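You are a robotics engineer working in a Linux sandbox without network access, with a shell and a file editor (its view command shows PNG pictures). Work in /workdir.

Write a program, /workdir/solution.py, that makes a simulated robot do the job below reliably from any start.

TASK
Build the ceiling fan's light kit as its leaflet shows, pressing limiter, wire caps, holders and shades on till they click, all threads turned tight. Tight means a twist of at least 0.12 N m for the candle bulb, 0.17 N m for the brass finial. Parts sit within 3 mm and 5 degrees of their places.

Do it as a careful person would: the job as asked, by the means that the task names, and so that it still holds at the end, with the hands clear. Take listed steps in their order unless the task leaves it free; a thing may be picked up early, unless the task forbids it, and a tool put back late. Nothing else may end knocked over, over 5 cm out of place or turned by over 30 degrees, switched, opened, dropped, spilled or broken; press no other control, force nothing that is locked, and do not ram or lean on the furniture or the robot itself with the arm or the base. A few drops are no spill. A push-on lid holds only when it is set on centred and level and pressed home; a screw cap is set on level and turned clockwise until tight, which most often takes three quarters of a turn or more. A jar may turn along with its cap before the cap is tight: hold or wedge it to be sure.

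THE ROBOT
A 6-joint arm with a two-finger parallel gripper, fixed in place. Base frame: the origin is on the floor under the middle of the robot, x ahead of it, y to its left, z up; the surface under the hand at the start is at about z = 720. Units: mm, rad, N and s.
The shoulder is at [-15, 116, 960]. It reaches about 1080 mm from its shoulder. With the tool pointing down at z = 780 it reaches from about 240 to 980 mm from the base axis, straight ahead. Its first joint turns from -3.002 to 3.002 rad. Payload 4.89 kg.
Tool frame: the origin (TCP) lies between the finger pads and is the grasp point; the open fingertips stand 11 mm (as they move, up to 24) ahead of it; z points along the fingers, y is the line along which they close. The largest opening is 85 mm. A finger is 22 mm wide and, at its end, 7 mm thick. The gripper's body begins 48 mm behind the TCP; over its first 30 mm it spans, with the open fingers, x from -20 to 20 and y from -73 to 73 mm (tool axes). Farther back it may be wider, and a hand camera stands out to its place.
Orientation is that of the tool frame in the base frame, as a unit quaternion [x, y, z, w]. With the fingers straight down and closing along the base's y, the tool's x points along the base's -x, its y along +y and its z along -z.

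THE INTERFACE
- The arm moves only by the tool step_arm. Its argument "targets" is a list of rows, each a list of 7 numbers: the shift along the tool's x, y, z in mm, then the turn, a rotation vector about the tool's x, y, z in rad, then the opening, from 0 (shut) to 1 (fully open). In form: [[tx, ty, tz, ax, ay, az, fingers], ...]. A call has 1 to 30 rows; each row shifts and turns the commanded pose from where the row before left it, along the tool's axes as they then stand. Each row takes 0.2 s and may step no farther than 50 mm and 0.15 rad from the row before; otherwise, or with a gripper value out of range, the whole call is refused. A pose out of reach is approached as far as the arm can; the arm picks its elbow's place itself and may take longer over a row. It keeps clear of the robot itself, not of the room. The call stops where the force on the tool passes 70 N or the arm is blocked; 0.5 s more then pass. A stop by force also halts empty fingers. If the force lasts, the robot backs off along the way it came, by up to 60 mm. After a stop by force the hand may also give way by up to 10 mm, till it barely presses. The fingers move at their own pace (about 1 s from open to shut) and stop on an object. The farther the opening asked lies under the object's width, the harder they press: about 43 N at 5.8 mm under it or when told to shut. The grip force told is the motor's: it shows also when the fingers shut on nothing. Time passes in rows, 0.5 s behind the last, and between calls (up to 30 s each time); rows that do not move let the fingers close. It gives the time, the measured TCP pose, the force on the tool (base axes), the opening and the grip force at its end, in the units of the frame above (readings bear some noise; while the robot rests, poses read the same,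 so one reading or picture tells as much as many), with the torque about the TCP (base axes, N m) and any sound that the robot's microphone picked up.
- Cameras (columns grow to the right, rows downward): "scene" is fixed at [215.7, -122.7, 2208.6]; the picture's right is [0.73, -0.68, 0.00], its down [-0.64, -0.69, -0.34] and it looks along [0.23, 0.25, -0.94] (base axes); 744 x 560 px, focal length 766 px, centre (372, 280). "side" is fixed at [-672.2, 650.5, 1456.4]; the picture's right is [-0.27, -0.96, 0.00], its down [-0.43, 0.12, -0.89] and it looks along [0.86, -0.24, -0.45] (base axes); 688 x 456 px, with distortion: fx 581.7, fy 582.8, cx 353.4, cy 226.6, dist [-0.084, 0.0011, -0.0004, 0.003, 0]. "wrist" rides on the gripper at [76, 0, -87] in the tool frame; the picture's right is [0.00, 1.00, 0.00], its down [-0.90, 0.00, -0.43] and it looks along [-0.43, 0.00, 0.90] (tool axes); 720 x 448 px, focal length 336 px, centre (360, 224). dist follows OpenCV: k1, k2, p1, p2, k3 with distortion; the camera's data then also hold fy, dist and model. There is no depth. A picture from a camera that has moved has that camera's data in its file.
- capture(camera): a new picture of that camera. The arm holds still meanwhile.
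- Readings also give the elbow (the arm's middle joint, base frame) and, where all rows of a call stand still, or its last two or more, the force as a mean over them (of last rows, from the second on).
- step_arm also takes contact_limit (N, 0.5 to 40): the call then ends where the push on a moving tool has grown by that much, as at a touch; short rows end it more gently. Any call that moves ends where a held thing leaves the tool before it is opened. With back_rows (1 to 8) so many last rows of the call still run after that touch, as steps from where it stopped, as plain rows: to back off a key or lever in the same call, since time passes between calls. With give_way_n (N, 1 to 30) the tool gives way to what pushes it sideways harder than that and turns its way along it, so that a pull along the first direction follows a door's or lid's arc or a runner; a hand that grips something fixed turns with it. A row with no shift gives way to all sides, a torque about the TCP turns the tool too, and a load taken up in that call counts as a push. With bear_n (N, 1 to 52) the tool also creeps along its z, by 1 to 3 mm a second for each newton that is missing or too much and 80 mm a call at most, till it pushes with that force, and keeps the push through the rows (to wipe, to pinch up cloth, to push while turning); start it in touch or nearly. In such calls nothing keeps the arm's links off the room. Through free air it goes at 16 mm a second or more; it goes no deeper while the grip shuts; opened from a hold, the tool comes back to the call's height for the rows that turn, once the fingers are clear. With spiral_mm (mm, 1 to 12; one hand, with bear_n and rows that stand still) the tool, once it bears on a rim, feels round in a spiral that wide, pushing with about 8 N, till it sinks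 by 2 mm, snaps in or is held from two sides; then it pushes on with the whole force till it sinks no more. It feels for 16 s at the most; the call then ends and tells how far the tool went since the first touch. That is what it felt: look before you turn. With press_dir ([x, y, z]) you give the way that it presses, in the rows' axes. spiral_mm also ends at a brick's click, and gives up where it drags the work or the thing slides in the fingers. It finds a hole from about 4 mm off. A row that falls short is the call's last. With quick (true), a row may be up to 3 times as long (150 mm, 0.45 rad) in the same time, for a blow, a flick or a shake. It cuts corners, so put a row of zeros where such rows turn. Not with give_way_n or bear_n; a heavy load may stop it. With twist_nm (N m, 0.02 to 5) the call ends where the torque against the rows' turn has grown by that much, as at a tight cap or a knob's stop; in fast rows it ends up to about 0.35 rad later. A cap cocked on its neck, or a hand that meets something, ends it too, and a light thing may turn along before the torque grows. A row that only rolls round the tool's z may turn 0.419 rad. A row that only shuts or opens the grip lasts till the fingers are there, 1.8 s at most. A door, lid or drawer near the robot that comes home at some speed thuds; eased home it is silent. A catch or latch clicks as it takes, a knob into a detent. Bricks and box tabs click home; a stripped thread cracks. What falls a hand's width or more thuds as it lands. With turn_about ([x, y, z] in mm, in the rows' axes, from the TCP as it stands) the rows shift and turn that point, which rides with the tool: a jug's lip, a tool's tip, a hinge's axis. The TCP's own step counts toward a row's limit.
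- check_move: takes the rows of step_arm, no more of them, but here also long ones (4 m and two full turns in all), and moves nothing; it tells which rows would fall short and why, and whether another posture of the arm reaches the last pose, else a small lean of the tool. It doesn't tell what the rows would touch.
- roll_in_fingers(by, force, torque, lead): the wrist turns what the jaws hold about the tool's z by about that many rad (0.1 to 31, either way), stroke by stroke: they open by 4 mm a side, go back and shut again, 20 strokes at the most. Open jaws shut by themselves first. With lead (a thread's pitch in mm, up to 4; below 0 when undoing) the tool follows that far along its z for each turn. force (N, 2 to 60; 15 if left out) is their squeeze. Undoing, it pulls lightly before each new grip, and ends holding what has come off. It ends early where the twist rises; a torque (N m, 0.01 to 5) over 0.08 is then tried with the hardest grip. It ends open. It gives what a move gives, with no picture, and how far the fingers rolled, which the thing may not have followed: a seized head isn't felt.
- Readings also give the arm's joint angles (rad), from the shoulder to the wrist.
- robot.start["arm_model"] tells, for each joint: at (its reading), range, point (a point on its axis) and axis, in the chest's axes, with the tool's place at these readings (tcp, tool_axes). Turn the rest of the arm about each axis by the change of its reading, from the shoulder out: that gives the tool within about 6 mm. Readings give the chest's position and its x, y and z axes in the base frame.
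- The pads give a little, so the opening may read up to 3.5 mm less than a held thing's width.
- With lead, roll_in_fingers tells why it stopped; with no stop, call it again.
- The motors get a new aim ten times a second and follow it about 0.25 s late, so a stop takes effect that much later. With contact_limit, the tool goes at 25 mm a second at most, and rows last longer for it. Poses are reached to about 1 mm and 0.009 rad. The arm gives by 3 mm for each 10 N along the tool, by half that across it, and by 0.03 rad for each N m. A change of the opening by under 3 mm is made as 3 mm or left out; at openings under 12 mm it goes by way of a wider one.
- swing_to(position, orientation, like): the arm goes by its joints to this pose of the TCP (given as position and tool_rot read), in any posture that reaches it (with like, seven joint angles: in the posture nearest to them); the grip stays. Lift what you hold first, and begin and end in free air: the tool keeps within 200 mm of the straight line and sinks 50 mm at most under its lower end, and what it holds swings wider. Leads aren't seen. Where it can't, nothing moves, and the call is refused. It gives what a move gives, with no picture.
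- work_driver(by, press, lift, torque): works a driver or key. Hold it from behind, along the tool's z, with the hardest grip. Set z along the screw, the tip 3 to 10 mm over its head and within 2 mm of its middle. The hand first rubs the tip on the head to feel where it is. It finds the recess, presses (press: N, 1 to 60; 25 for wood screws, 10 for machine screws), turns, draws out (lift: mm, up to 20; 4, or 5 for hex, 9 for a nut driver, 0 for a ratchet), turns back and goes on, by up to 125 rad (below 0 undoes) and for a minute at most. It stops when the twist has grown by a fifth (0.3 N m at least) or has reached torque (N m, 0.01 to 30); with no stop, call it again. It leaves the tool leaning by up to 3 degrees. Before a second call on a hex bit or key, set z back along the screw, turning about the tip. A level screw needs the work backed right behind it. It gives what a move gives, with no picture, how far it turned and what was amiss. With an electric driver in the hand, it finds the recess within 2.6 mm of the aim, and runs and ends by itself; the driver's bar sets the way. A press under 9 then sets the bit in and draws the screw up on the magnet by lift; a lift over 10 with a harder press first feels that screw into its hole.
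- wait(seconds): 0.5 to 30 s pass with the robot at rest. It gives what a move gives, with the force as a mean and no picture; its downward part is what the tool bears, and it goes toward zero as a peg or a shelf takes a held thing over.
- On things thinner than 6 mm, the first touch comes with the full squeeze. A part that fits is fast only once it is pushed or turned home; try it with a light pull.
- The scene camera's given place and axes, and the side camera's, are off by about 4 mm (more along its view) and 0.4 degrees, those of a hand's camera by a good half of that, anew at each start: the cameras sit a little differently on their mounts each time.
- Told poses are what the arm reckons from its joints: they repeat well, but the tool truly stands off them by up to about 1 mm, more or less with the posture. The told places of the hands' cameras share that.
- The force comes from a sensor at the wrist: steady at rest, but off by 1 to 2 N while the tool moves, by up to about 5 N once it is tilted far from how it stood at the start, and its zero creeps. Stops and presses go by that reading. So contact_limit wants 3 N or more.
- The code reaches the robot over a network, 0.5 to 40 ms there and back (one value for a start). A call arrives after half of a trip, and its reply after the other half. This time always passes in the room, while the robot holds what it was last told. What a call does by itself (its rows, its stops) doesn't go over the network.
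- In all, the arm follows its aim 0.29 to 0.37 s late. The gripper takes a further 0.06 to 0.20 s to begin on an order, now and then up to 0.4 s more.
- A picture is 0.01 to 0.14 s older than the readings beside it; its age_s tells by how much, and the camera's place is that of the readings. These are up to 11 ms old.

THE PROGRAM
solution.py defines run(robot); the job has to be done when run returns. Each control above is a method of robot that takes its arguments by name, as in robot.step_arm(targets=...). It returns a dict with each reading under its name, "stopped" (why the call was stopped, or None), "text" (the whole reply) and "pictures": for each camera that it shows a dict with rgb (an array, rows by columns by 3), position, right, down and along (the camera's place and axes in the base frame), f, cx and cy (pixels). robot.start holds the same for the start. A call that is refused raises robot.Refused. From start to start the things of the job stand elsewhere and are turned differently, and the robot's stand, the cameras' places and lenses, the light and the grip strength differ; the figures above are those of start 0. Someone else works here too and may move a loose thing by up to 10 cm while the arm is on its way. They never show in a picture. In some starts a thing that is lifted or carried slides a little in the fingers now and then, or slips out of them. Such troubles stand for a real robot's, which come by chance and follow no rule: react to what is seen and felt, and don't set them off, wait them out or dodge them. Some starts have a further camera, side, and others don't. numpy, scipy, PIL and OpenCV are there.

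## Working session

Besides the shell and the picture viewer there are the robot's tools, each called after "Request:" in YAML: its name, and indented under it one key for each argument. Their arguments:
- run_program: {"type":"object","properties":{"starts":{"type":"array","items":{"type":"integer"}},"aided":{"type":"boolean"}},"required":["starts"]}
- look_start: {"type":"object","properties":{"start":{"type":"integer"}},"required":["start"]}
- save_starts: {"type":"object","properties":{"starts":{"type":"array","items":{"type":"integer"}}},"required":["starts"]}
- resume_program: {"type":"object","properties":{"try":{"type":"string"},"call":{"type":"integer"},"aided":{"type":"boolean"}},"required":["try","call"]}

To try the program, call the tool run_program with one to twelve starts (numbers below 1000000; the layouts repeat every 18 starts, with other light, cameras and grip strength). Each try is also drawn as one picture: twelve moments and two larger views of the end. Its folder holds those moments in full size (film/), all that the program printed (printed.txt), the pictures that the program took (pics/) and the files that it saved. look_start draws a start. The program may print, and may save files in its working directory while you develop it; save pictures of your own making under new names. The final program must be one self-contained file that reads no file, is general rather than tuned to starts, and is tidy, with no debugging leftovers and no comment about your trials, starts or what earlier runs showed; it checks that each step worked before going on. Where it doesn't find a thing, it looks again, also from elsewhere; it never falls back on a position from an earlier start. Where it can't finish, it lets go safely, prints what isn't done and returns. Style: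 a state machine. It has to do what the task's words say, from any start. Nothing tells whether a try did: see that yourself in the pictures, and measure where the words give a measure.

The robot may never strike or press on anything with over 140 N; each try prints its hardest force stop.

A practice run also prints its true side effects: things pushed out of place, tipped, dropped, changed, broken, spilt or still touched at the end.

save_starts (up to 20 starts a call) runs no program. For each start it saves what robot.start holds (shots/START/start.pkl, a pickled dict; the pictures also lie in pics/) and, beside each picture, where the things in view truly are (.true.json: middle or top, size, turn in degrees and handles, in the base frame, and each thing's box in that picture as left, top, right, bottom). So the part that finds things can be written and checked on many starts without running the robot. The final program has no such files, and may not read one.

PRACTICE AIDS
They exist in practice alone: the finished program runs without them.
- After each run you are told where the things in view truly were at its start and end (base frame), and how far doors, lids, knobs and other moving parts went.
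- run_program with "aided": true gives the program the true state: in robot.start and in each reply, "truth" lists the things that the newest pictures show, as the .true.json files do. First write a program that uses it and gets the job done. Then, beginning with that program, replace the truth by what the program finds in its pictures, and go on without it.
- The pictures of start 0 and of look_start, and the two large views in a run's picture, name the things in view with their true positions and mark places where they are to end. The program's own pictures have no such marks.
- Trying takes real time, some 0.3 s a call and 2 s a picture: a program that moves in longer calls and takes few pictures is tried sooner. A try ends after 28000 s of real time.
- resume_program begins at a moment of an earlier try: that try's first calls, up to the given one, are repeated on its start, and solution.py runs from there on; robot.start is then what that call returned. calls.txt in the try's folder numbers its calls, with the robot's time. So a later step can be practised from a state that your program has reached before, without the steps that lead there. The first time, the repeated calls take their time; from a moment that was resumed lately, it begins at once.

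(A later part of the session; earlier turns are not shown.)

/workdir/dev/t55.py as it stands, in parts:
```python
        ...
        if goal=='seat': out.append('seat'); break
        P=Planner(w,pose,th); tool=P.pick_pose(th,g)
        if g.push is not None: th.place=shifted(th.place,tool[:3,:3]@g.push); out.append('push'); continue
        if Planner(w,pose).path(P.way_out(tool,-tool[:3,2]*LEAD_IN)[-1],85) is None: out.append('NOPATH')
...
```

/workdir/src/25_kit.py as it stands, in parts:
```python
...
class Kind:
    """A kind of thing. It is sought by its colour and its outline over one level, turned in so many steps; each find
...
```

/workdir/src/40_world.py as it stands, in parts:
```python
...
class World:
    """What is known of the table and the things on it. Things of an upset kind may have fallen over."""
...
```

```bash
cd /workdir && cat src/40_world.py src/35_search.py; sed -n 118,150p src/50_planner.py | head -0; grep -n "def tight_grasps" -A22 src/50_planner.py
```

```text
# ----------------------------------------------------------------------------------------------- world

ON_TABLE = (8, 8, 0.7, 0.008, 0.008, 0.3)
RAISED_FLOORS = (73.5, 20.0, 3.5)
LEAST_SCORE, SURE_SCORE, MOST_LEAD, LEAST_SHARE = 0.34, 0.55, 0.2, 0.6


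@dataclass(eq=False)
class Thing:
    """A thing in one of its rests, at a place on the table or on a floor so far over it. The places of parts mounted on
    it are in its frame. Its lead says how much better this rest has matched the pictures so far than any other."""
    kind: Kind
    place: np.ndarray
    rest: np.ndarray = field(default_factory=frame)
    parts: list = field(default_factory=list)
    floor: float = 0.0
    seen_from: float = np.inf
    lead: float = 0.0
    lost: bool = False

    @property
    def pose(self):
        return self.place @ self.rest

    @property
    def model(self):
        return placed(self.kind.pieces, self.rest) + [piece for part in self.parts for piece in part.pieces]

    @property
    def pieces(self):
        return placed(self.model, self.place)

    @property
    def middle(self):
        return apply(self.pose, self.kind.middle)

    @property
    def upright(self):
        return self.rest[2, 2] > 0.9

    @property
    def better_rests(self):
        """The rests that a fallen thing may be turned into, the best first."""
        rests = self.kind.rests + self.kind.falls
        return next((rests[:k] for k in range(len(self.kind.rests), len(rests)) if rests[k] is self.rest), ())

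    def without(self, *parts):
        return replace(self, parts=[part for part in self.parts if part not in parts])

    def variants(self, falls):
        """The thing at this place in all its rests and in these falls, and all ways round."""
        ways = [(turn, rest) for rest in self.kind.rests + falls
                for turn in all_round(1 if self.kind.round and abs(rest[2, 2]) > 0.9 else self.kind.ways)]
        return [replace(self, place=self.place @ yawed(turn), rest=rest, lead=self.lead * (rest is self.rest))
                for turn, rest in ways]

    def nudges(self):
        """The thing knocked a little to any side; the fitter also turned along with a bulb."""
        places = [shifted(self.place, 4 * heading(turn)) for turn in all_round(6)]
        if self.kind is FITTER:
            places += [self.place @ yawed(-turn * DEG, socket) @ frame(-socket) for socket in SOCKETS for turn in (4, 8)]
        return [replace(self, place=place) for place in places]

    def exposure(self, view, screens):
        """The share of it that is neither hidden nor out of the picture."""
        return view.shows(apply(self.pose, self.kind.outline), screens).mean()

    def remoteness(self, view):
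        """Grows with the error that a measurement from this view may have."""
        ray = view.eye - self.middle
        return ray @ ray / max(ray[2], 1)


class World:
    """What is known of the table and the things on it. Things of an upset kind may have fallen over."""

    def __init__(self, table):
        self.table = table
        self.things = []
        self.held = None
        self.upset = set()

    def all(self, kind):
        return [thing for thing in self.things if thing.kind is kind]

    @property
    def fitter(self):
        return self.all(FITTER)[0]

    def falls(self, kind):
        return kind.falls if kind in self.upset else ()

    def screens(self, *without):
        return [piece for thing in self.things if not thing.lost and thing not in without for piece in thing.pieces]

    def missing(self, kind):
        """How many of this kind are nowhere known."""
        known = [thing for thing in self.things if not thing.lost] + [part for thing in self.things for part in thing.parts]
        return kind.count - sum(thing.kind is kind for thing in known + [self.held] * bool(self.held))

    def bears(self, place, floor):
        """Whether there is something to lie on at this place and floor."""
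        tops = [piece for thing in self.things if thing.floor < floor and not thing.lost for piece in thing.pieces]
        return not floor or distances(tops, self.table.level(place, floor)[None, :3, 3], 9)[0] < 2

    def measure(self, guesses, patches, screens, thorough=False):
        """The best of these guesses at a thing, fitted to the views, or None if they bear none out."""
        def fitted(guess):
            return fit_pose(views, guess.model, self.table.level(guess.place, guess.floor), ON_TABLE, screens), guess

        views = [patch.view for patch in patches]
        tries = [fitted(guess) for guess in guesses]
        if thorough and max(fit.score for fit, _ in tries) < SURE_SCORE:
            tries += [fitted(guess) for guess in guesses[0].nudges()]
        merits = {pair: pair[0].score + pair[1].lead + 0.03 * (pair is tries[0]) for pair in tries}
        fit, guess = best = max(tries, key=merits.get)
        rivals = [merits[pair] for pair in tries if pair[1].rest is not guess.rest]
        lead = min(merits[best] - max(rivals), MOST_LEAD) if rivals else guess.lead
        found = replace(guess, place=fit.pose, seen_from=min(map(guess.remoteness, views)), lead=lead, lost=False)
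        if fit.score > LEAST_SCORE and fit.count > 12:
            share = np.mean([patch.share(found.kind.colour, found.pieces, screens) for patch in patches])
            if share > (LEAST_SHARE if fit.score < SURE_SCORE else LEAST_SHARE / 2):
                return found
        return None

    def guesses(self, kind, patches, floor):
        """Groups of guesses at things of this kind, the likeliest first. A shifted fitter stays the same way round."""
        parts = [part for thing in self.all(kind) for part in thing.parts]
        groups = []
        for rest in kind.rests[:1] + self.falls(kind):
            places = likely_places(Thing(kind, frame(), rest, parts, floor), patches, self.table)
            places = [place for place in places if self.bears(place, floor)][:max(self.missing(kind), 0) + 2]
            groups += [Thing(kind, place, parts=parts, floor=floor).variants(self.falls(kind)) for place in places]
        if kind is FITTER and self.all(FITTER):
            groups = [[max(group, key=lambda guess: guess.place[:3, 0] @ self.fitter.place[:3, 0])] for group in groups]
        if kind is BULB:
            groups += [[Thing(kind, rack.place @ frame(hole), IN_RACK)] for rack in self.all(RACK) for hole in RACK_HOLES]
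        return groups

    def search(self, kinds, patches, settled=(), most_views=3, floor=0.0):
        """Looks for things in what the known ones do not account for. A raised floor is the top of a known thing, so
        there only the mounted parts are left out."""
        settled = list(settled)
        for patch in patches:
            patch.free = patch.steep.copy()
            patch.account_for(self.fitter.pieces[len(FITTER.pieces):] if floor else self.screens())
        for kind in kinds:
            if not any(patch.strange(kind.colour) for patch in patches):
                continue
            for group in self.guesses(kind, patches, floor):
                screens = self.screens()
                merit = {patch: group[0].exposure(patch.view, screens) ** 2 / group[0].remoteness(patch.view)
                         for patch in patches}
                best = sorted(patches, key=merit.get, reverse=True)[:most_views]
                best = [patch for patch in best if merit[patch] > 0.4 * merit[best[0]]]
                found = best and group[0].exposure(best[0].view, screens) > 0.55 and self.measure(group, best, screens)
                if found and self.adopt(found, settled):
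                    for patch in patches:
                        patch.account_for(found.pieces)

    def search_again(self, kinds, patches):
        """Looks for what is missing; the parts with a colour of their own also on top of other things."""
        self.search([kind for kind in kinds if self.missing(kind) > 0], patches)
        for kind, floor in itertools.product((LIMITER, CAP, FINIAL), RAISED_FLOORS):
            if kind in kinds and self.missing(kind) > 0:
                self.search([kind], patches, floor=floor)

    def adopt(self, found, settled):
        """Takes a find into the world, in the place of a lost thing if there is one. A find that is one too many casts
        doubt on itself and on those near by that are not among the settled ones."""
        def away(thing):
            return norm(thing.middle - found.middle)

        others = self.all(found.kind)
        around = self.screens(*self.all(RACK)) if found.rest is IN_RACK else self.screens()
        if any(away(thing) < 10 for thing in others if not thing.lost) \
                or distances(around, apply(found.pose, found.kind.outline), 0).min() < -4:
            return False
        lost = [thing for thing in others if thing.lost]
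        if self.missing(found.kind) <= 0:
            doubted = [thing for thing in others if thing not in settled and away(thing) < 160]
            for thing in doubted + [found]:
                thing.lost = True
            self.things += [found] * bool(doubted and found.kind.grip)
            return False
        if lost:
            thing = min(lost, key=away)
            vars(thing).update(vars(found))
        else:
            thing = found
            self.things.append(thing)
        settled.append(thing)
        return True

    def review(self, view, wanted=None):
        """Checks the things that a view shows, and follows those that were moved. The wanted one is measured anew."""
        patch, settled = Patches(view, self.table), []
        for thing in self.things:
            screens = self.screens(thing)
            if thing.lost or thing.exposure(view, screens) < (0.2 if thing is wanted else 0.7):
                continue
            if thing is not wanted and thing.remoteness(view) > 650:
                continue
            falls = self.falls(thing.kind)
            doubts = thing.variants(falls) if thing is wanted and thing.kind.grip and (falls or thing.seen_from > 260) else []
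            found = self.measure([thing] + doubts, [patch], screens, thorough=thing is wanted)
            thing.lost = not found
            if found:
                settled.append(thing)
                if thing is wanted or found.seen_from < thing.seen_from or norm(found.middle - thing.middle) > 4:
                    vars(thing).update(vars(found))
        self.search([kind for kind in SEARCH_ORDER if kind.grip or self.missing(kind)], [patch], settled)
        return patch


# ---------------------------------------------------------------------------------------------- search

TABLE_HEIGHT = 720.0
TINTS = (("table", 0, 0), ("pale", 0.19, 0.04), ("wood", 0.41, -0.17), ("orange", 0.7, -0.55), ("brass", 0.36, -0.7),
         ("blue", -0.15, 0.5))


def chroma(rgb):
    """Red and blue against green, on a scale that does not depend on the brightness."""
    logs = np.log(rgb + 6)
    return logs[..., ::2] - logs[..., 1:2]


class Table:
    """The green table top. Its frame lies in the middle, with x along its length and y towards the back."""

    def __init__(self, view):
        red, blue = np.moveaxis(chroma(view.smooth(1.5)), 2, 0)
        green = -red - blue / 2
        green = np.clip((green - np.percentile(green, 10)) * 250, 0, 255).astype(np.uint8)
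        top = cv2.threshold(green, 0, 1, cv2.THRESH_OTSU)[1] > 0
        patches = ndimage.label(ndimage.binary_opening(top & (blue < np.median(blue[top]) + 0.12), np.ones((5, 5))))[0]
        sizes = np.bincount(patches[patches > 0])
        pixels = np.argwhere(sizes[patches] > 0.15 * sizes.max())[:, ::-1]
        centre, size, angle = cv2.minAreaRect(view.on_level(pixels, TABLE_HEIGHT)[:, :2].astype(np.float32))
        back = heading((angle + 90 * (size[0] > size[1])) * DEG)
        self.pose = frame((*centre, TABLE_HEIGHT), axes(UP, np.cross(back * np.sign(back[:2] @ centre), UP)))
        self.half = np.sort(size)[::-1] / 2

    @property
    def height(self):
        return self.pose[2, 3]

    def inset(self, points):
        """How far inside the outline the points lie."""
        return (self.half - np.abs(apply(inverse(self.pose), points)[..., :2])).min(-1)

    def level(self, place, floor=0.0):
        """The place, put flat on the table or on a floor so far over it."""
        return yawed(bearing(place[:3, 0]), (*place[:2, 3], self.height + floor))

    def tint(self, views):
        """The colour of the top as these views show it."""
        points = self.grid(20).reshape(-1, 3)
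        colours = [view.sample(view.smooth(), view.project(points)[None])[0][view.shows(points)] for view in views]
        return np.median(chroma(np.concatenate(colours)), 0)

    def grid(self, cell, level=0.0):
        x, y = np.meshgrid(*(np.arange(-half, half, cell) for half in self.half))
        return apply(self.pose, np.stack([x, y, np.full_like(x, level)], -1))


class Patches:
    """The colours of a view on a coarse grid, without those that the hand and the known things account for."""

    CELL = 2

    def __init__(self, view, table):
        self.view = view
        pixels = np.stack(np.meshgrid(*(np.arange(0, size, self.CELL) for size in view.size)), -1)
        self.rays = view.rays(pixels).astype(np.float32)
        tints = chroma(view.smooth()[::self.CELL, ::self.CELL]) - view.calibration.table_tint
        self.colours = np.uint8(norm(tints[..., None, :] - np.float32([tint[1:] for tint in TINTS])).argmin(-1))
        self.open = ~ndimage.binary_dilation(self.covered(view.hand), iterations=2)
        self.open &= (table.inset(view.on_level(pixels, table.height + 10)) > 0) \
            | (table.inset(view.on_level(pixels, table.height + 100)) > 50)
        self.steep = self.open & (unit(self.rays)[..., 2] < -np.sin(28 * DEG))
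        self.free = self.steep.copy()

    def coloured(self, name):
        return self.colours == [tint[0] for tint in TINTS].index(name)

    def covered(self, pieces):
        cover = np.zeros(self.colours.shape, bool)
        for piece in pieces:
            cells = self.view.project(corners(piece))[:, ::-1] / self.CELL
            low, high = np.clip([cells.min(0), cells.max(0) + 1], 0, cover.shape).astype(int)
            window = slice(low[0], high[0]), slice(low[1], high[1])
            hits = first_hits([piece], self.view.eye, self.rays[window].reshape(-1, 3))
            cover[window] |= np.isfinite(hits).reshape(high - low)
        return cover

    def account_for(self, pieces):
        self.free &= ~ndimage.binary_dilation(self.covered(pieces), iterations=2)

    def share(self, colour, pieces, screens):
        """How much of what should show of these pieces has this colour."""
        cells = self.covered(pieces) & self.open
        if cells.any():
            rays = self.rays[cells]
            cells[cells] = first_hits(pieces, self.view.eye, rays) < first_hits(screens, self.view.eye, rays)
        return (self.coloured(colour) & cells).sum() / max(cells.sum(), 1)

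    def strange(self, colour):
        """Whether a patch of this colour is left that nothing accounts for."""
        return ndimage.binary_erosion(self.coloured(colour) & self.free, np.ones((3, 3))).sum() > 4

    def votes(self, colour, points):
        """Whether each point is seen in this colour, and whether the table is seen through it."""
        cells = (self.view.project(points) / self.CELL).astype(np.float32)
        images = self.coloured(colour) & self.free, self.coloured("table") & self.free
        return [cv2.remap(image.astype(np.float32), cells, None, cv2.INTER_LINEAR) for image in images]


def template(pieces, level, cell):
    """Weighs the outline from above, of all that is over this level, against a band round it."""
    reach = int(norm(skin(pieces, 40)[:, :2]).max() / cell) + 6
    x, y = np.meshgrid(*[np.arange(-3 * reach, 3 * reach + 1) * cell / 3] * 2)
    rays = np.column_stack([x.ravel(), y.ravel(), np.full(x.size, -5000.0)])
    inside = ndimage.binary_fill_holes((first_hits(pieces, UP * (level + 5000), rays) < 1).reshape(x.shape))[::3, ::3]
    band = ndimage.binary_dilation(inside, iterations=4) & ~inside
    return (inside / inside.sum() - 0.5 * band / band.sum()).astype(np.float32)


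def likely_places(thing, patches, table):
    """Places at which the colours in the views suggest a thing like this one, the likeliest first."""
    kind = thing.kind
    cell = 6.0 if kind is LEAFLET else 3.0
    level, steps = (apply(thing.rest, UP * kind.level)[2], 24) if thing.better_rests else (kind.level, kind.steps)
    grid = table.grid(cell, thing.floor + level)
    seen, through = np.sum([patch.votes(kind.colour, grid) for patch in patches], 0)
    evidence = (seen - 2 * through) / (seen + 2 * through + 0.05)
    if ndimage.uniform_filter(evidence, 3).max() < 0.4:
        return []
    shape = template(thing.model, level, cell)
    angles, middle = np.arange(steps) * 360 / steps, (len(shape) // 2,) * 2
    shapes = [cv2.warpAffine(shape, cv2.getRotationMatrix2D(middle, -angle, 1), shape.shape) for angle in angles]
    scores = np.array([cv2.filter2D(evidence, -1, shape, borderType=cv2.BORDER_CONSTANT) for shape in shapes])
    best, turns = scores.max(0), angles[scores.argmax(0)] * DEG
    peaks = map(tuple, np.argwhere((best == ndimage.maximum_filter(best, 7)) & (best > 0.55)))
    return [frame(grid[peak] - UP * level, table.pose[:3, :3] @ spin(UP * turns[peak]))
            for peak in sorted(peaks, key=lambda peak: -best[peak])]
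123:def tight_grasps(thing):
124-    """Ways to take a part that is hemmed in: also with the edges or the very tips of the pads."""
125-    if thing.kind is SHADE:
126-        return []
127-    return [replace(grasp, cost=(grasp.cost + abs(aside) + BITE - bite) / 3, tight=True)
128-            for bite in (BITE, 3.5) for aside in (0, 7, -7) for grasp in shifting_grasps(thing, bite, aside)]
129-
130-
131-def pushes(thing, step):
132-    """Ways to push a part by this step, which is given in the frame of its place."""
133-    way, outline, fingers = unit(step), skin(thing.model, thing.kind.height / 6), finger_model(0)
134-    middle, backs = apply(thing.rest, thing.kind.middle), np.arange(-3, 70)
135-    for azimuth, lean, aside, low in itertools.product(
136-            all_round(8), (0, 25, 45, 60), (0, 7, -7, 13, -13), (2.5, 1.3 * middle[2])):
137-        rotation = pointing_down(bearing(way) + azimuth, lean * DEG)
138-        corner = middle * (1, 1, 0) + np.cross(UP, way) * aside + UP * low
139-        tool = frame(corner - rotation @ (-11 * bool(lean), 0, tip_ahead(0)), rotation)
140-        points = apply(inverse(tool), outline + backs[:, None, None] * way)
141-        clear = (distances(fingers, points.reshape(-1, 3), 1) >= 1).reshape(len(backs), -1).all(1)
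142-        if clear.any() and not clear[0]:
143-            tool = inverse(thing.rest) @ shifted(tool, -way * backs[clear.argmax()])
144-            yield Grasp(tool, 0, lean / 30 + abs(aside) / 4 + low / 5, True, step @ rotation)
145-
```

```bash
cd /workdir && cat src/60_operator.py; cat dev/rl.py dev/t9.py dev/slip.py
```

```text
# -------------------------------------------------------------------------------------------- operator

GRIPPED = (0.3, 0.3, 0.3, 0.008, 0.005, 0.015)
SLID = (0.3, 0.5, 3, 0.03, 0.005, 0.015)
SWUNG = (1, 0.3, 3, 0.01, 0.04, 0.03)
PINCHED = (3, 1.5, 3, 0.06, 0.08, 0.05)
ON_SEAT = (0.5, 0.5, 2, 0.03, 0.03, 0.1)
PRESS_FORCES = (24, 32, 39, 45, 50)
SEAT_SEARCH = ((0, 0), (2.6, 0), (-2.6, 0), (5.2, 0), (-5.2, 0), (0, 1.8), (0, -1.8))


class Operator:
    """Looks, moves, and handles parts; every move is checked, and raises a Setback if it did not work."""

    def __init__(self, robot):
        self.robot, self.arm, self.calibration = robot, Arm(robot), Calibration()
        self.calibration.note(self.arm.pose, robot.start["pictures"]["wrist"])
        self.world = World(Table(View(robot.start["pictures"]["scene"])))
        self.grasp = self.taken = self.dropped = None

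    def planner(self, *without):
        return Planner(self.world, self.arm.aim, *without)

    @property
    def load(self):
        return self.grasp.load(self.world.held.kind) if self.world.held else ()

    # ---- looking

    def picture(self):
        picture = self.robot.capture(camera="wrist")["pictures"]["wrist"]
        self.calibration.note(self.arm.pose, picture)
        view = View(picture, self.calibration, self.arm.opening)
        if self.world.held:
            self.measure_grasp(view)
            view.hand += placed(self.world.held.kind.pieces, view.tool @ inverse(self.grasp.tool))
        return view

    def look(self, wanted=None):
        return self.world.review(self.picture(), wanted)

    def look_at_fitter(self):
        patch = self.look(self.world.fitter)
        if self.world.fitter.lost:
            raise Setback("the fitter is not where it was")
        return patch

    def measure_grasp(self, view):
        """Finds how the part sits between the fingers: as it was taken, unless the picture shows that it has slid.
        The camera cannot tell whether a part that it sees from the side has swung."""
        part, tool = self.world.held, view.tool
        pieces = placed(part.kind.pieces, inverse(self.taken.tool))
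        down = unit(-tool[2, :3] * (1, 0, 1))
        along = tool[:3, :3] @ axes(down, np.cross(EY, down))
        pads = placed(finger_model(self.arm.opening - 2.5), tool)
        firm, loose = (PINCHED, PINCHED) if part.kind is SHADE else (GRIPPED, SWUNG if part.upright else SLID)
        still = fit_pose([view], pieces, tool, firm, pads, (3, 2, 1.5, 1.5), along)
        starts = [tool @ frame(down * slide, spin(EY * swing))
                  for slide in (0, 4, 8) for swing in ((0, -0.15, 0.15) if part.upright else (0,))]
        slid = max((fit_pose([view], pieces, start, loose, pads, along=along) for start in starts), key=score_of)
        points = self.taken.load(part.kind)
        pixels = norm(view.project(apply(slid.pose, points)) - view.project(apply(tool, points))).mean()
        moved = pixels > (2.4 if part.kind in (LIMITER, CAP) else 4)
        best = slid if moved and slid.score > max(still.score + 0.15, 0.45) and slid.count > 20 else still
        if best.score > LEAST_SCORE:
            self.grasp = Grasp(self.taken.tool @ inverse(best.pose) @ tool, self.taken.width)
        if best is slid:
            self.taken = self.grasp

    def go_to_look(self, target, distance, angles):
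        """Takes the camera to where it sees the target; tells whether it can get to such a place."""
        tool = self.planner().lookout(target, distance, angles, self.calibration.mount, self.load)
        return tool is not None and self.try_travel(tool)

    # ---- moving

    def move(self, poses, rest=0, **options):
        """Follows the poses, and tells whether they were cut short by a touch."""
        stopped = self.arm.follow(poses, rest, **options)
        if self.world.held:
            if stopped:
                self.arm.follow([], rest=3)
            if self.arm.opening < max(self.grasp.width - 6, self.grasp.width / 3):
                self.give_up_load()
                raise Setback("the part slipped out of the fingers")
        return bool(stopped)

    def give_up_load(self):
        part = self.dropped = self.world.held
        self.world.held = None
        part.place, part.floor, part.lost = self.world.table.level(self.arm.pose), 0.0, True
        self.world.things.append(part)
        self.world.upset.add(part.kind)

    def run_through(self, poses, rest=1):
        def astray():
            return norm(difference(self.arm.pose, poses[-1])[:3]) > 4

        stopped = poses and self.move(poses, rest)
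        if poses and not stopped and astray():
            stopped = self.move(between(self.arm.aim, poses[-1], 10), rest=3)
        if poses and (stopped or astray()):
            raise Setback("the arm did not get where it was sent")

    def try_travel(self, goal):
        """Goes to the goal over all that is in the way; tells whether there is a path to it."""
        if not self.world.held:
            self.arm.width = FULL_OPENING
        path = self.planner().path(goal, self.grasp.width if self.world.held else FULL_OPENING, self.load)
        self.run_through(path)
        return path is not None

    def travel(self, goal):
        if not self.try_travel(goal):
            raise Setback("no free path was found")

    def creep(self, goal):
        """Goes straight to the goal, feeling for anything in the way."""
        if self.move(between(self.arm.aim, goal, 10, 0.05), rest=1, contact_limit=6):
            raise Setback("something is in the way of the hand")

    def feel(self, goal, step=1.5):
        """Goes slowly towards the goal until it touches. Returns how far short of it the tool stays."""
        way = unit(goal[:3, 3] - self.arm.aim[:3, 3])
        slow = shifted(goal, -way * min(14, norm(difference(self.arm.aim, goal)[:3])))
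        self.move(between(self.arm.aim, slow, 3) + between(slow, goal, step), contact_limit=4)
        return way @ (goal[:3, 3] - self.arm.pose[:3, 3])

    def leave(self, step):
        """Goes by this step, and on up to where the hand can travel."""
        poses = self.planner().way_out(self.arm.aim, step, self.load)
        if self.move(poses, rest=1):
            self.run_through(self.planner().way_out(self.arm.aim, step / 4, self.load))

    def bear_down(self, force):
        """Pushes down with this force. Returns the pose that the tool comes to."""
        down = -self.arm.pose[2, :3]
        self.move([], rest=5, bear_n=force, press_dir=[float(value) for value in down])
        self.arm.aim = shifted(self.arm.pose, -UP * force * (0.15 + 0.15 * down[2] ** 2))
        return self.arm.pose

    def ease_off(self):
        """Stays where the tool is, but without pushing."""
        self.move(between(self.arm.aim, self.arm.pose, 5))

    # ---- handling

    def close_in(self, part, grasp):
        """Goes from just before the grasp to the grasp. Returns the pose that it aimed at."""
        tool = self.planner().pick_pose(part, grasp)
        self.arm.go(shifted(tool, -tool[:3, 2] * LEAD_IN))
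        if self.feel(tool, step=2.5) > 3.5:
            raise Setback(f"the fingers met something over the {part.kind.name}")
        if self.arm.reading["stopped"]:
            self.arm.go(shifted(self.arm.aim, UP * 1.2))
        return tool

    def push_out(self, part, grasp):
        step = self.close_in(part, grasp)[:3, :3] @ grasp.push
        self.feel(shifted(self.arm.aim, step))
        part.place, part.lost = shifted(part.place, step), True
        self.leave(UP * LIFT)

    def take(self, part, grasp):
        """Grips the part and lifts it."""
        tool = self.close_in(part, grasp)
        self.arm.grip(0)
        if not max(grasp.width - 4.5, grasp.width / 2) < self.arm.opening < grasp.width + 3:
            self.arm.grip(grasp.opening)
            raise Setback(f"the fingers did not close on the {part.kind.name}")
        miss = difference(np.eye(4), inverse(tool) @ self.arm.pose) * (1, 0, 1, 0, 1, 0)
        self.grasp = self.taken = Grasp(grasp.tool @ nudged(np.eye(4), miss), grasp.width)
        self.world.things.remove(part)
        self.world.held = part
        step = self.planner().first_step(tool, grasp, part.kind)
        self.leave(UP * LIFT if step is None else step)

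    def sink(self, at_rest, mount):
        """Lowers the part until it is borne. Returns how far over this pose the tool then is."""
        for _ in range(3):
            height = self.feel(shifted(at_rest, -UP * 7)) - 7
            if not mount.binds <= height < mount.entry - mount.rest + 4:
                break
            sunk = height - (self.bear_down(11)[2, 3] - at_rest[2, 3])
            self.ease_off()
            if sunk < 2.5:
                return height - sunk
        return height

    def lower(self, at_rest, mount):
        """Lowers the part into its seat, to this pose of the tool. Where it meets the rim, it is lifted and tried a
        little to the side. Tells whether it went in."""
        across, depth, rim = at_rest[:3, 1], mount.entry - mount.rest, 0.0
        for x, y in (shift for shift in SEAT_SEARCH if norm(shift) < mount.feels):
            goal = shifted(at_rest, np.cross(across, UP) * x + across * y)
            if x or y:
                self.run_through([shifted(self.arm.aim, UP * 4), shifted(goal, UP * (depth + 4))])
            height = self.sink(goal, mount)
            if height < max(mount.binds, rim - 0.85 * depth):
                return height > -5
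            if abs(height - depth) > 4:
                break
            rim = max(rim, height)
        return False

    def release(self):
        self.world.held = None
        self.arm.grip(self.grasp.opening)
        self.leave(-self.arm.aim[:3, 2] * LEAD_IN)

    def press(self, clicks, lowest):
        """Pushes down harder and harder until there have been more than so many clicks, but not on below this height
        of the tool. Tells whether there were."""
        for force in PRESS_FORCES:
            if self.arm.clicks <= clicks and self.arm.pose[2, 3] > lowest:
                self.bear_down(force)
        self.ease_off()
        return self.arm.clicks > clicks

    def run_in(self, thread, turns):
        """Screws the part between the fingers on until it bears, and tells whether it did within so many turns."""
        left, rolled = 2 * np.pi * turns, np.inf
        while min(left, rolled) > 0.5:
            reading = self.robot.roll_in_fingers(by=min(left, 4 * np.pi), force=15, torque=0.08, lead=thread.pitch)
            self.arm.take(reading, True)
            self.arm.width = self.arm.opening
            if "twist" in (reading["stopped"] or ""):
                return True
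            rolled = abs(reading["fingers rolled"])
            left -= rolled
        return False

    def tighten(self, thread):
        """Turns on in small steps until the twist is well over what is asked, and tells whether it got there. The hand
        bears down meanwhile, so that the fitter does not turn along."""
        zero, twists = self.robot.wait(seconds=0.5)["wrist_torque"][2], [0.0]
        self.arm.grip(0)
        self.bear_down(15)
        for _ in range(22):
            self.move([self.arm.aim @ yawed(0.03)])
            twists.append((self.arm.reading["wrist_torque"][2] - zero) / thread.torque)
            if min(twists[-2:]) > 1.45 or min(twists[-5:]) > 1.25 or sum(twist > 1 for twist in twists) > 11:
                break
        self.ease_off()
        return sorted(twists)[-2] > 1.15
exec(open('/workdir/dev/dlib.py').read())
KN={k.name:k for k in SEARCH_ORDER}
def th(t):
    k=KN[t['kind']]; r=next((r for r in list(k.rests+k.falls)+[IN_RACK] if np.allclose(r,t['rest'])),t['rest'])
    return Thing(k,t['place'],r,[th(p) for p in t['parts']],t.get('floor',0),t['seen'],t.get('lead',0),t['lost'])
def world_of(s):
    w=World(Table.__new__(Table)); w.table.pose,w.table.half=s['table']; w.things=[th(t) for t in s['things']]; w.held=s['held'] and th(s['held']); w.upset={KN[n] for n in s.get('upset',[])}; return w
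def pic(run,n):
    run=sorted(glob.glob(f'/workdir/runs/{run}*'))[0]
    d=pickle.load(open(f'{run}/d/{n:03d}.pkl','rb')); s=d['state']; cal=Calibration(); vars(cal).update(s['cal'])
    p=dict(d['pic']); p['rgb']=cv2.imdecode(p['rgb'],-1); v=View(p,cal,d['opening']); w=world_of(s)
    g=s['grasp'] and Grasp(*s['grasp']); return v,w,g,d
def zoomed(v,items,centre,half=60,scale=4,screens=()):
    c=np.round(v.project(centre)).astype(int); x0,y0=np.clip(c-half,0,v.size-2*half)
    crop=(x0,y0,x0+2*half,y0+2*half)
    return overlay(v,items,scale,screens,crop)
# offline dry run of the planner: t9.py "code" layouts...
exec(open('/workdir/dev/rl.py').read())
L=pickle.load(open('/workdir/dev/layouts.pkl','rb'))
def dry(W,s):
    pose=frame((400,350,1050),pointing_down(np.pi)); log=[]; T0=time.time()
    def go(P,goal,*a):
        if P.path(goal,*a) is None: log.append('NOPATH')
    for kind in BUILD_ORDER:
        F=W.fitter
        for place in sorted(kind.mount.places,key=lambda p:-norm(apply(F.place,p)[:2])):
            for attempt in range(7):
                stage='plan'
                try:
                    th,g,goal=next_move(W,pose,kind,place); k=th.kind
                    P=Planner(W,pose,th); tool=P.pick_pose(th,g); r1=P.room_to_take(tool,g,k); stage='to pick'
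                    go(Planner(W,pose),P.way_out(tool,-tool[:3,2]*LEAD_IN)[-1],85); pose=P.way_out(tool,UP*25,g.load(k))[-1]; W.things.remove(th); P=Planner(W,pose)
                    stage='carry'
                    if goal=='seat':
                        t2=F.place@P.seating(kind,g,place)@g.tool; r2=P.access(t2,g,kind,UP*kind.mount.clear)
                        go(P,P.way_out(t2,UP*kind.mount.clear,g.load(kind))[-1],g.width,g.load(kind)); pose=P.way_out(t2,-t2[:3,2]*LEAD_IN)[-1]; stage='fix'
                        F.parts.append(Thing(kind,frame(place+UP*kind.mount.home))); fx=kind.fixing
                        if isinstance(fx,Snap) and not fx.held: pose=Planner(W,pose).hover(P.from_above(apply(F.place,place+UP*(kind.mount.rest+fx.top)),fx.opening,fx.opening))
                        if isinstance(fx,Thread): pose=Planner(W,pose).hover(P.from_above(apply(F.place,place+UP*(kind.mount.rest+fx.tips)),g.opening,g.width,2.0))
                        if min(r1,r2)<1.5: log.append(f'{kind.name[-4:]}({r1:.0f},{r2:.0f})')
                        break
                    new,tn=P.parking(th,replace(g,tight=False),goal=='handy') or P.parking(th,g,False); t2=new.pose@tn@g.tool; go(P,P.way_out(t2,UP*25,g.load(k))[-1],g.width,g.load(k)); pose=P.way_out(t2,-t2[:3,2]*LEAD_IN)[-1]
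                    W.things.append(new); log.append(f'{goal[0]}-{k.name[-4:]}')
                except Setback as e:
                    log.append(f'SETBACK {kind.name} {stage} {e}'); break
            else: log.append('LOOP '+kind.name)
    print(s,round(time.time()-T0),*log,flush=True)
if __name__=='__main__':
    exec(sys.argv[1])
    for s in map(int,sys.argv[2:]):
        if s in L: dry(world_of(L[s]),s)
LIMIT=5000; MAXSET=8
TN['limiter']='wattage limiter'
_follow=Arm.follow
def _slip_follow(arm,poses,rest=0,**o):
    j=CUR['job']; poses=list(poses)
    rng=CUR.setdefault('rng',np.random.default_rng(int(arm.robot.start['pictures']['wrist']['rgb'].sum())))
    if j and j.world.held and j.world.held.kind in DROPS and len(poses)>3 and o.get('contact_limit')!=4 and getattr(j.seat,'drops',0)<PER_SEAT and rng.random()<CHANCE:
        j.seat.drops=getattr(j.seat,'drops',0)+1; k=rng.integers(1,len(poses)-1); real=arm.robot
        class R:
            n=0
            def step_arm(s,targets,**kw):
                for row in targets:
                    if k<=s.n<k+3: row[6]=min((j.grasp.width+5)/85,1)
                    s.n+=1
                return real.step_arm(targets=targets,**kw)
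        P=poses[k]@inverse(j.grasp.tool); log('   DROP',j.world.held.kind.name,'foot',P[:3,3]-UP*720,'from seat',round(norm((P[:3,3]-apply(j.world.fitter.place,j.seat.place))[:2])))
        arm.robot=R()
        try: return _follow(arm,poses,rest+9,**o)
        finally: arm.robot=real
    return _follow(arm,poses,rest,**o)
Arm.follow=_slip_follow
_sv=Job.survey
def _survey(j):
    r=_sv(j); j.seats=[s for s in j.seats if s.kind in KEEP]; return r
Job.survey=_survey
wrap(Job,'fell_on_seat',after=lambda j,r,b,*a:r and log('   FELL ON SEAT',j.seat.part.place[2,3],norm(j.seat.slant)/DEG))
wrap(Job,'choose',after=lambda j,r,b:r.__name__=='fetch' and (j.grasp.tight or j.part.floor) and log('   TIGHT',j.grasp.push,j.part.floor))
```

```bash
cd /workdir
sed -i 's/\bth,g,goal=/tg,g,goal=/; s/Planner(w,pose,th)/Planner(w,pose,tg)/; s/pick_pose(th,g)/pick_pose(tg,g)/; s/th\.place/tg.place/g; s/th\.kind/tg.kind/g; s/remove(th)/remove(tg)/; s/parking(th,/parking(tg,/g; s/tl(th)/tl(tg)/' dev/t55.py && (timeout 550 python3 dev/t55.py 0 14 > /tmp/a.txt 2>&1 & timeout 550 python3 dev/t55.py 14 27 > /tmp/b.txt 2>&1; wait; cat /tmp/a.txt /tmp/b.txt)
```

```text
0 limiter 0 s [h iter 90>0 w24 lean -34>56] seat
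1 limiter 0 s [h iter 90>0 w18 lean 58>-32] seat
2 wire cap 2 s [h  cap 180>96 w14 lean -28>56] seat
3 finial 1 s [h nial 114>90 w24 lean 16>-8] seat
4 finial 1 s [h nial 180>90 w24 lean 50>-40] seat
5 holder 1 s [h lder 91>0 w58 lean 51>-40] seat
6 holder 6 s [h lder 180>91 w58 lean 41>-48] [h lder 91>91 w58 lean 43>43] [h lder 91>0 w58 lean 51>-40] seat
7 shade 0 s [h hade 73>0 w6 lean 57>-24] seat
8 shade 1 s [h hade 180>73 w49 lean 59>-48] [h hade 73>0 w6 lean -53>-24] seat
9 limiter 1 s [h iter 90>90 w24 lean -16>-16] [h iter 90>90 w24 lean 8>8] [h iter 90>90 w24 lean 8>8] [h iter 90>90 w24 lean 8>8] [h iter 90>90 w24 lean 8>8] LOOP
10 limiter 1 s [h iter 90>90 w18 lean 16>16] [h iter 90>0 w18 lean 42>-48] seat
11 wire cap 2 s [h  cap 180>96 w14 lean 44>-40] seat
12 finial 1 s [h nial 114>114 w34 lean 8>8] [h nial 114>90 w24 lean 16>-8] seat
13 finial 1 s [h nial 180>90 w24 lean 58>-32] seat
14 holder 24 s [h lder 91>91 w58 lean 43>43] [h lder 91>91 w58 lean 43>43] [h lder 91>91 w58 lean 43>43] [h lder 91>91 w58 lean 43>43] [h lder 91>91 w58 lean 43>43] LOOP
15 holder 6 s [h lder 180>91 w58 lean 41>-48] [h lder 91>91 w58 lean 43>43] [h lder 91>0 w58 lean 59>-32] seat
16 shade 1 s [h hade 73>0 w49 lean 25>-48] seat
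17 shade 1 s [h hade 180>73 w49 lean 59>-48] [h hade 73>0 w6 lean -50>-24] seat
18 limiter 1 s [h iter 90>90 w18 lean -24>-24] [h iter 90>90 w18 lean 0>0] [h iter 90>90 w18 lean 8>8] [h iter 90>90 w18 lean 8>8] [h iter 90>90 w18 lean 8>8] LOOP
19 limiter 1 s [h iter 90>90 w18 lean 50>-40] [h iter 90>90 w18 lean 0>0] [h iter 90>90 w18 lean 8>8] [h iter 90>90 w18 lean 8>8] [h iter 90>90 w18 lean 8>8] LOOP
20 wire cap 1 s [h  cap 180>96 w14 lean -28>56] seat
21 finial 1 s [h nial 114>90 w24 lean 16>-8] seat
22 finial 1 s [h nial 180>90 w24 lean 42>-48] seat
23 holder 1 s [h lder 91>0 w58 lean 51>-40] seat
24 holder 1 s [h lder 180>91 w58 lean 49>-40] [h lder 91>91 w58 lean 8>8] [h lder 91>91 w58 lean 8>8] [h lder 91>91 w58 lean 8>8] [h lder 91>91 w58 lean 8>8] LOOP
25 shade 0 s [h hade 73>0 w6 lean 50>24] seat
26 shade 1 s [h hade 180>73 w49 lean 59>-48] [h hade 73>0 w49 lean 25>-48] seat
```

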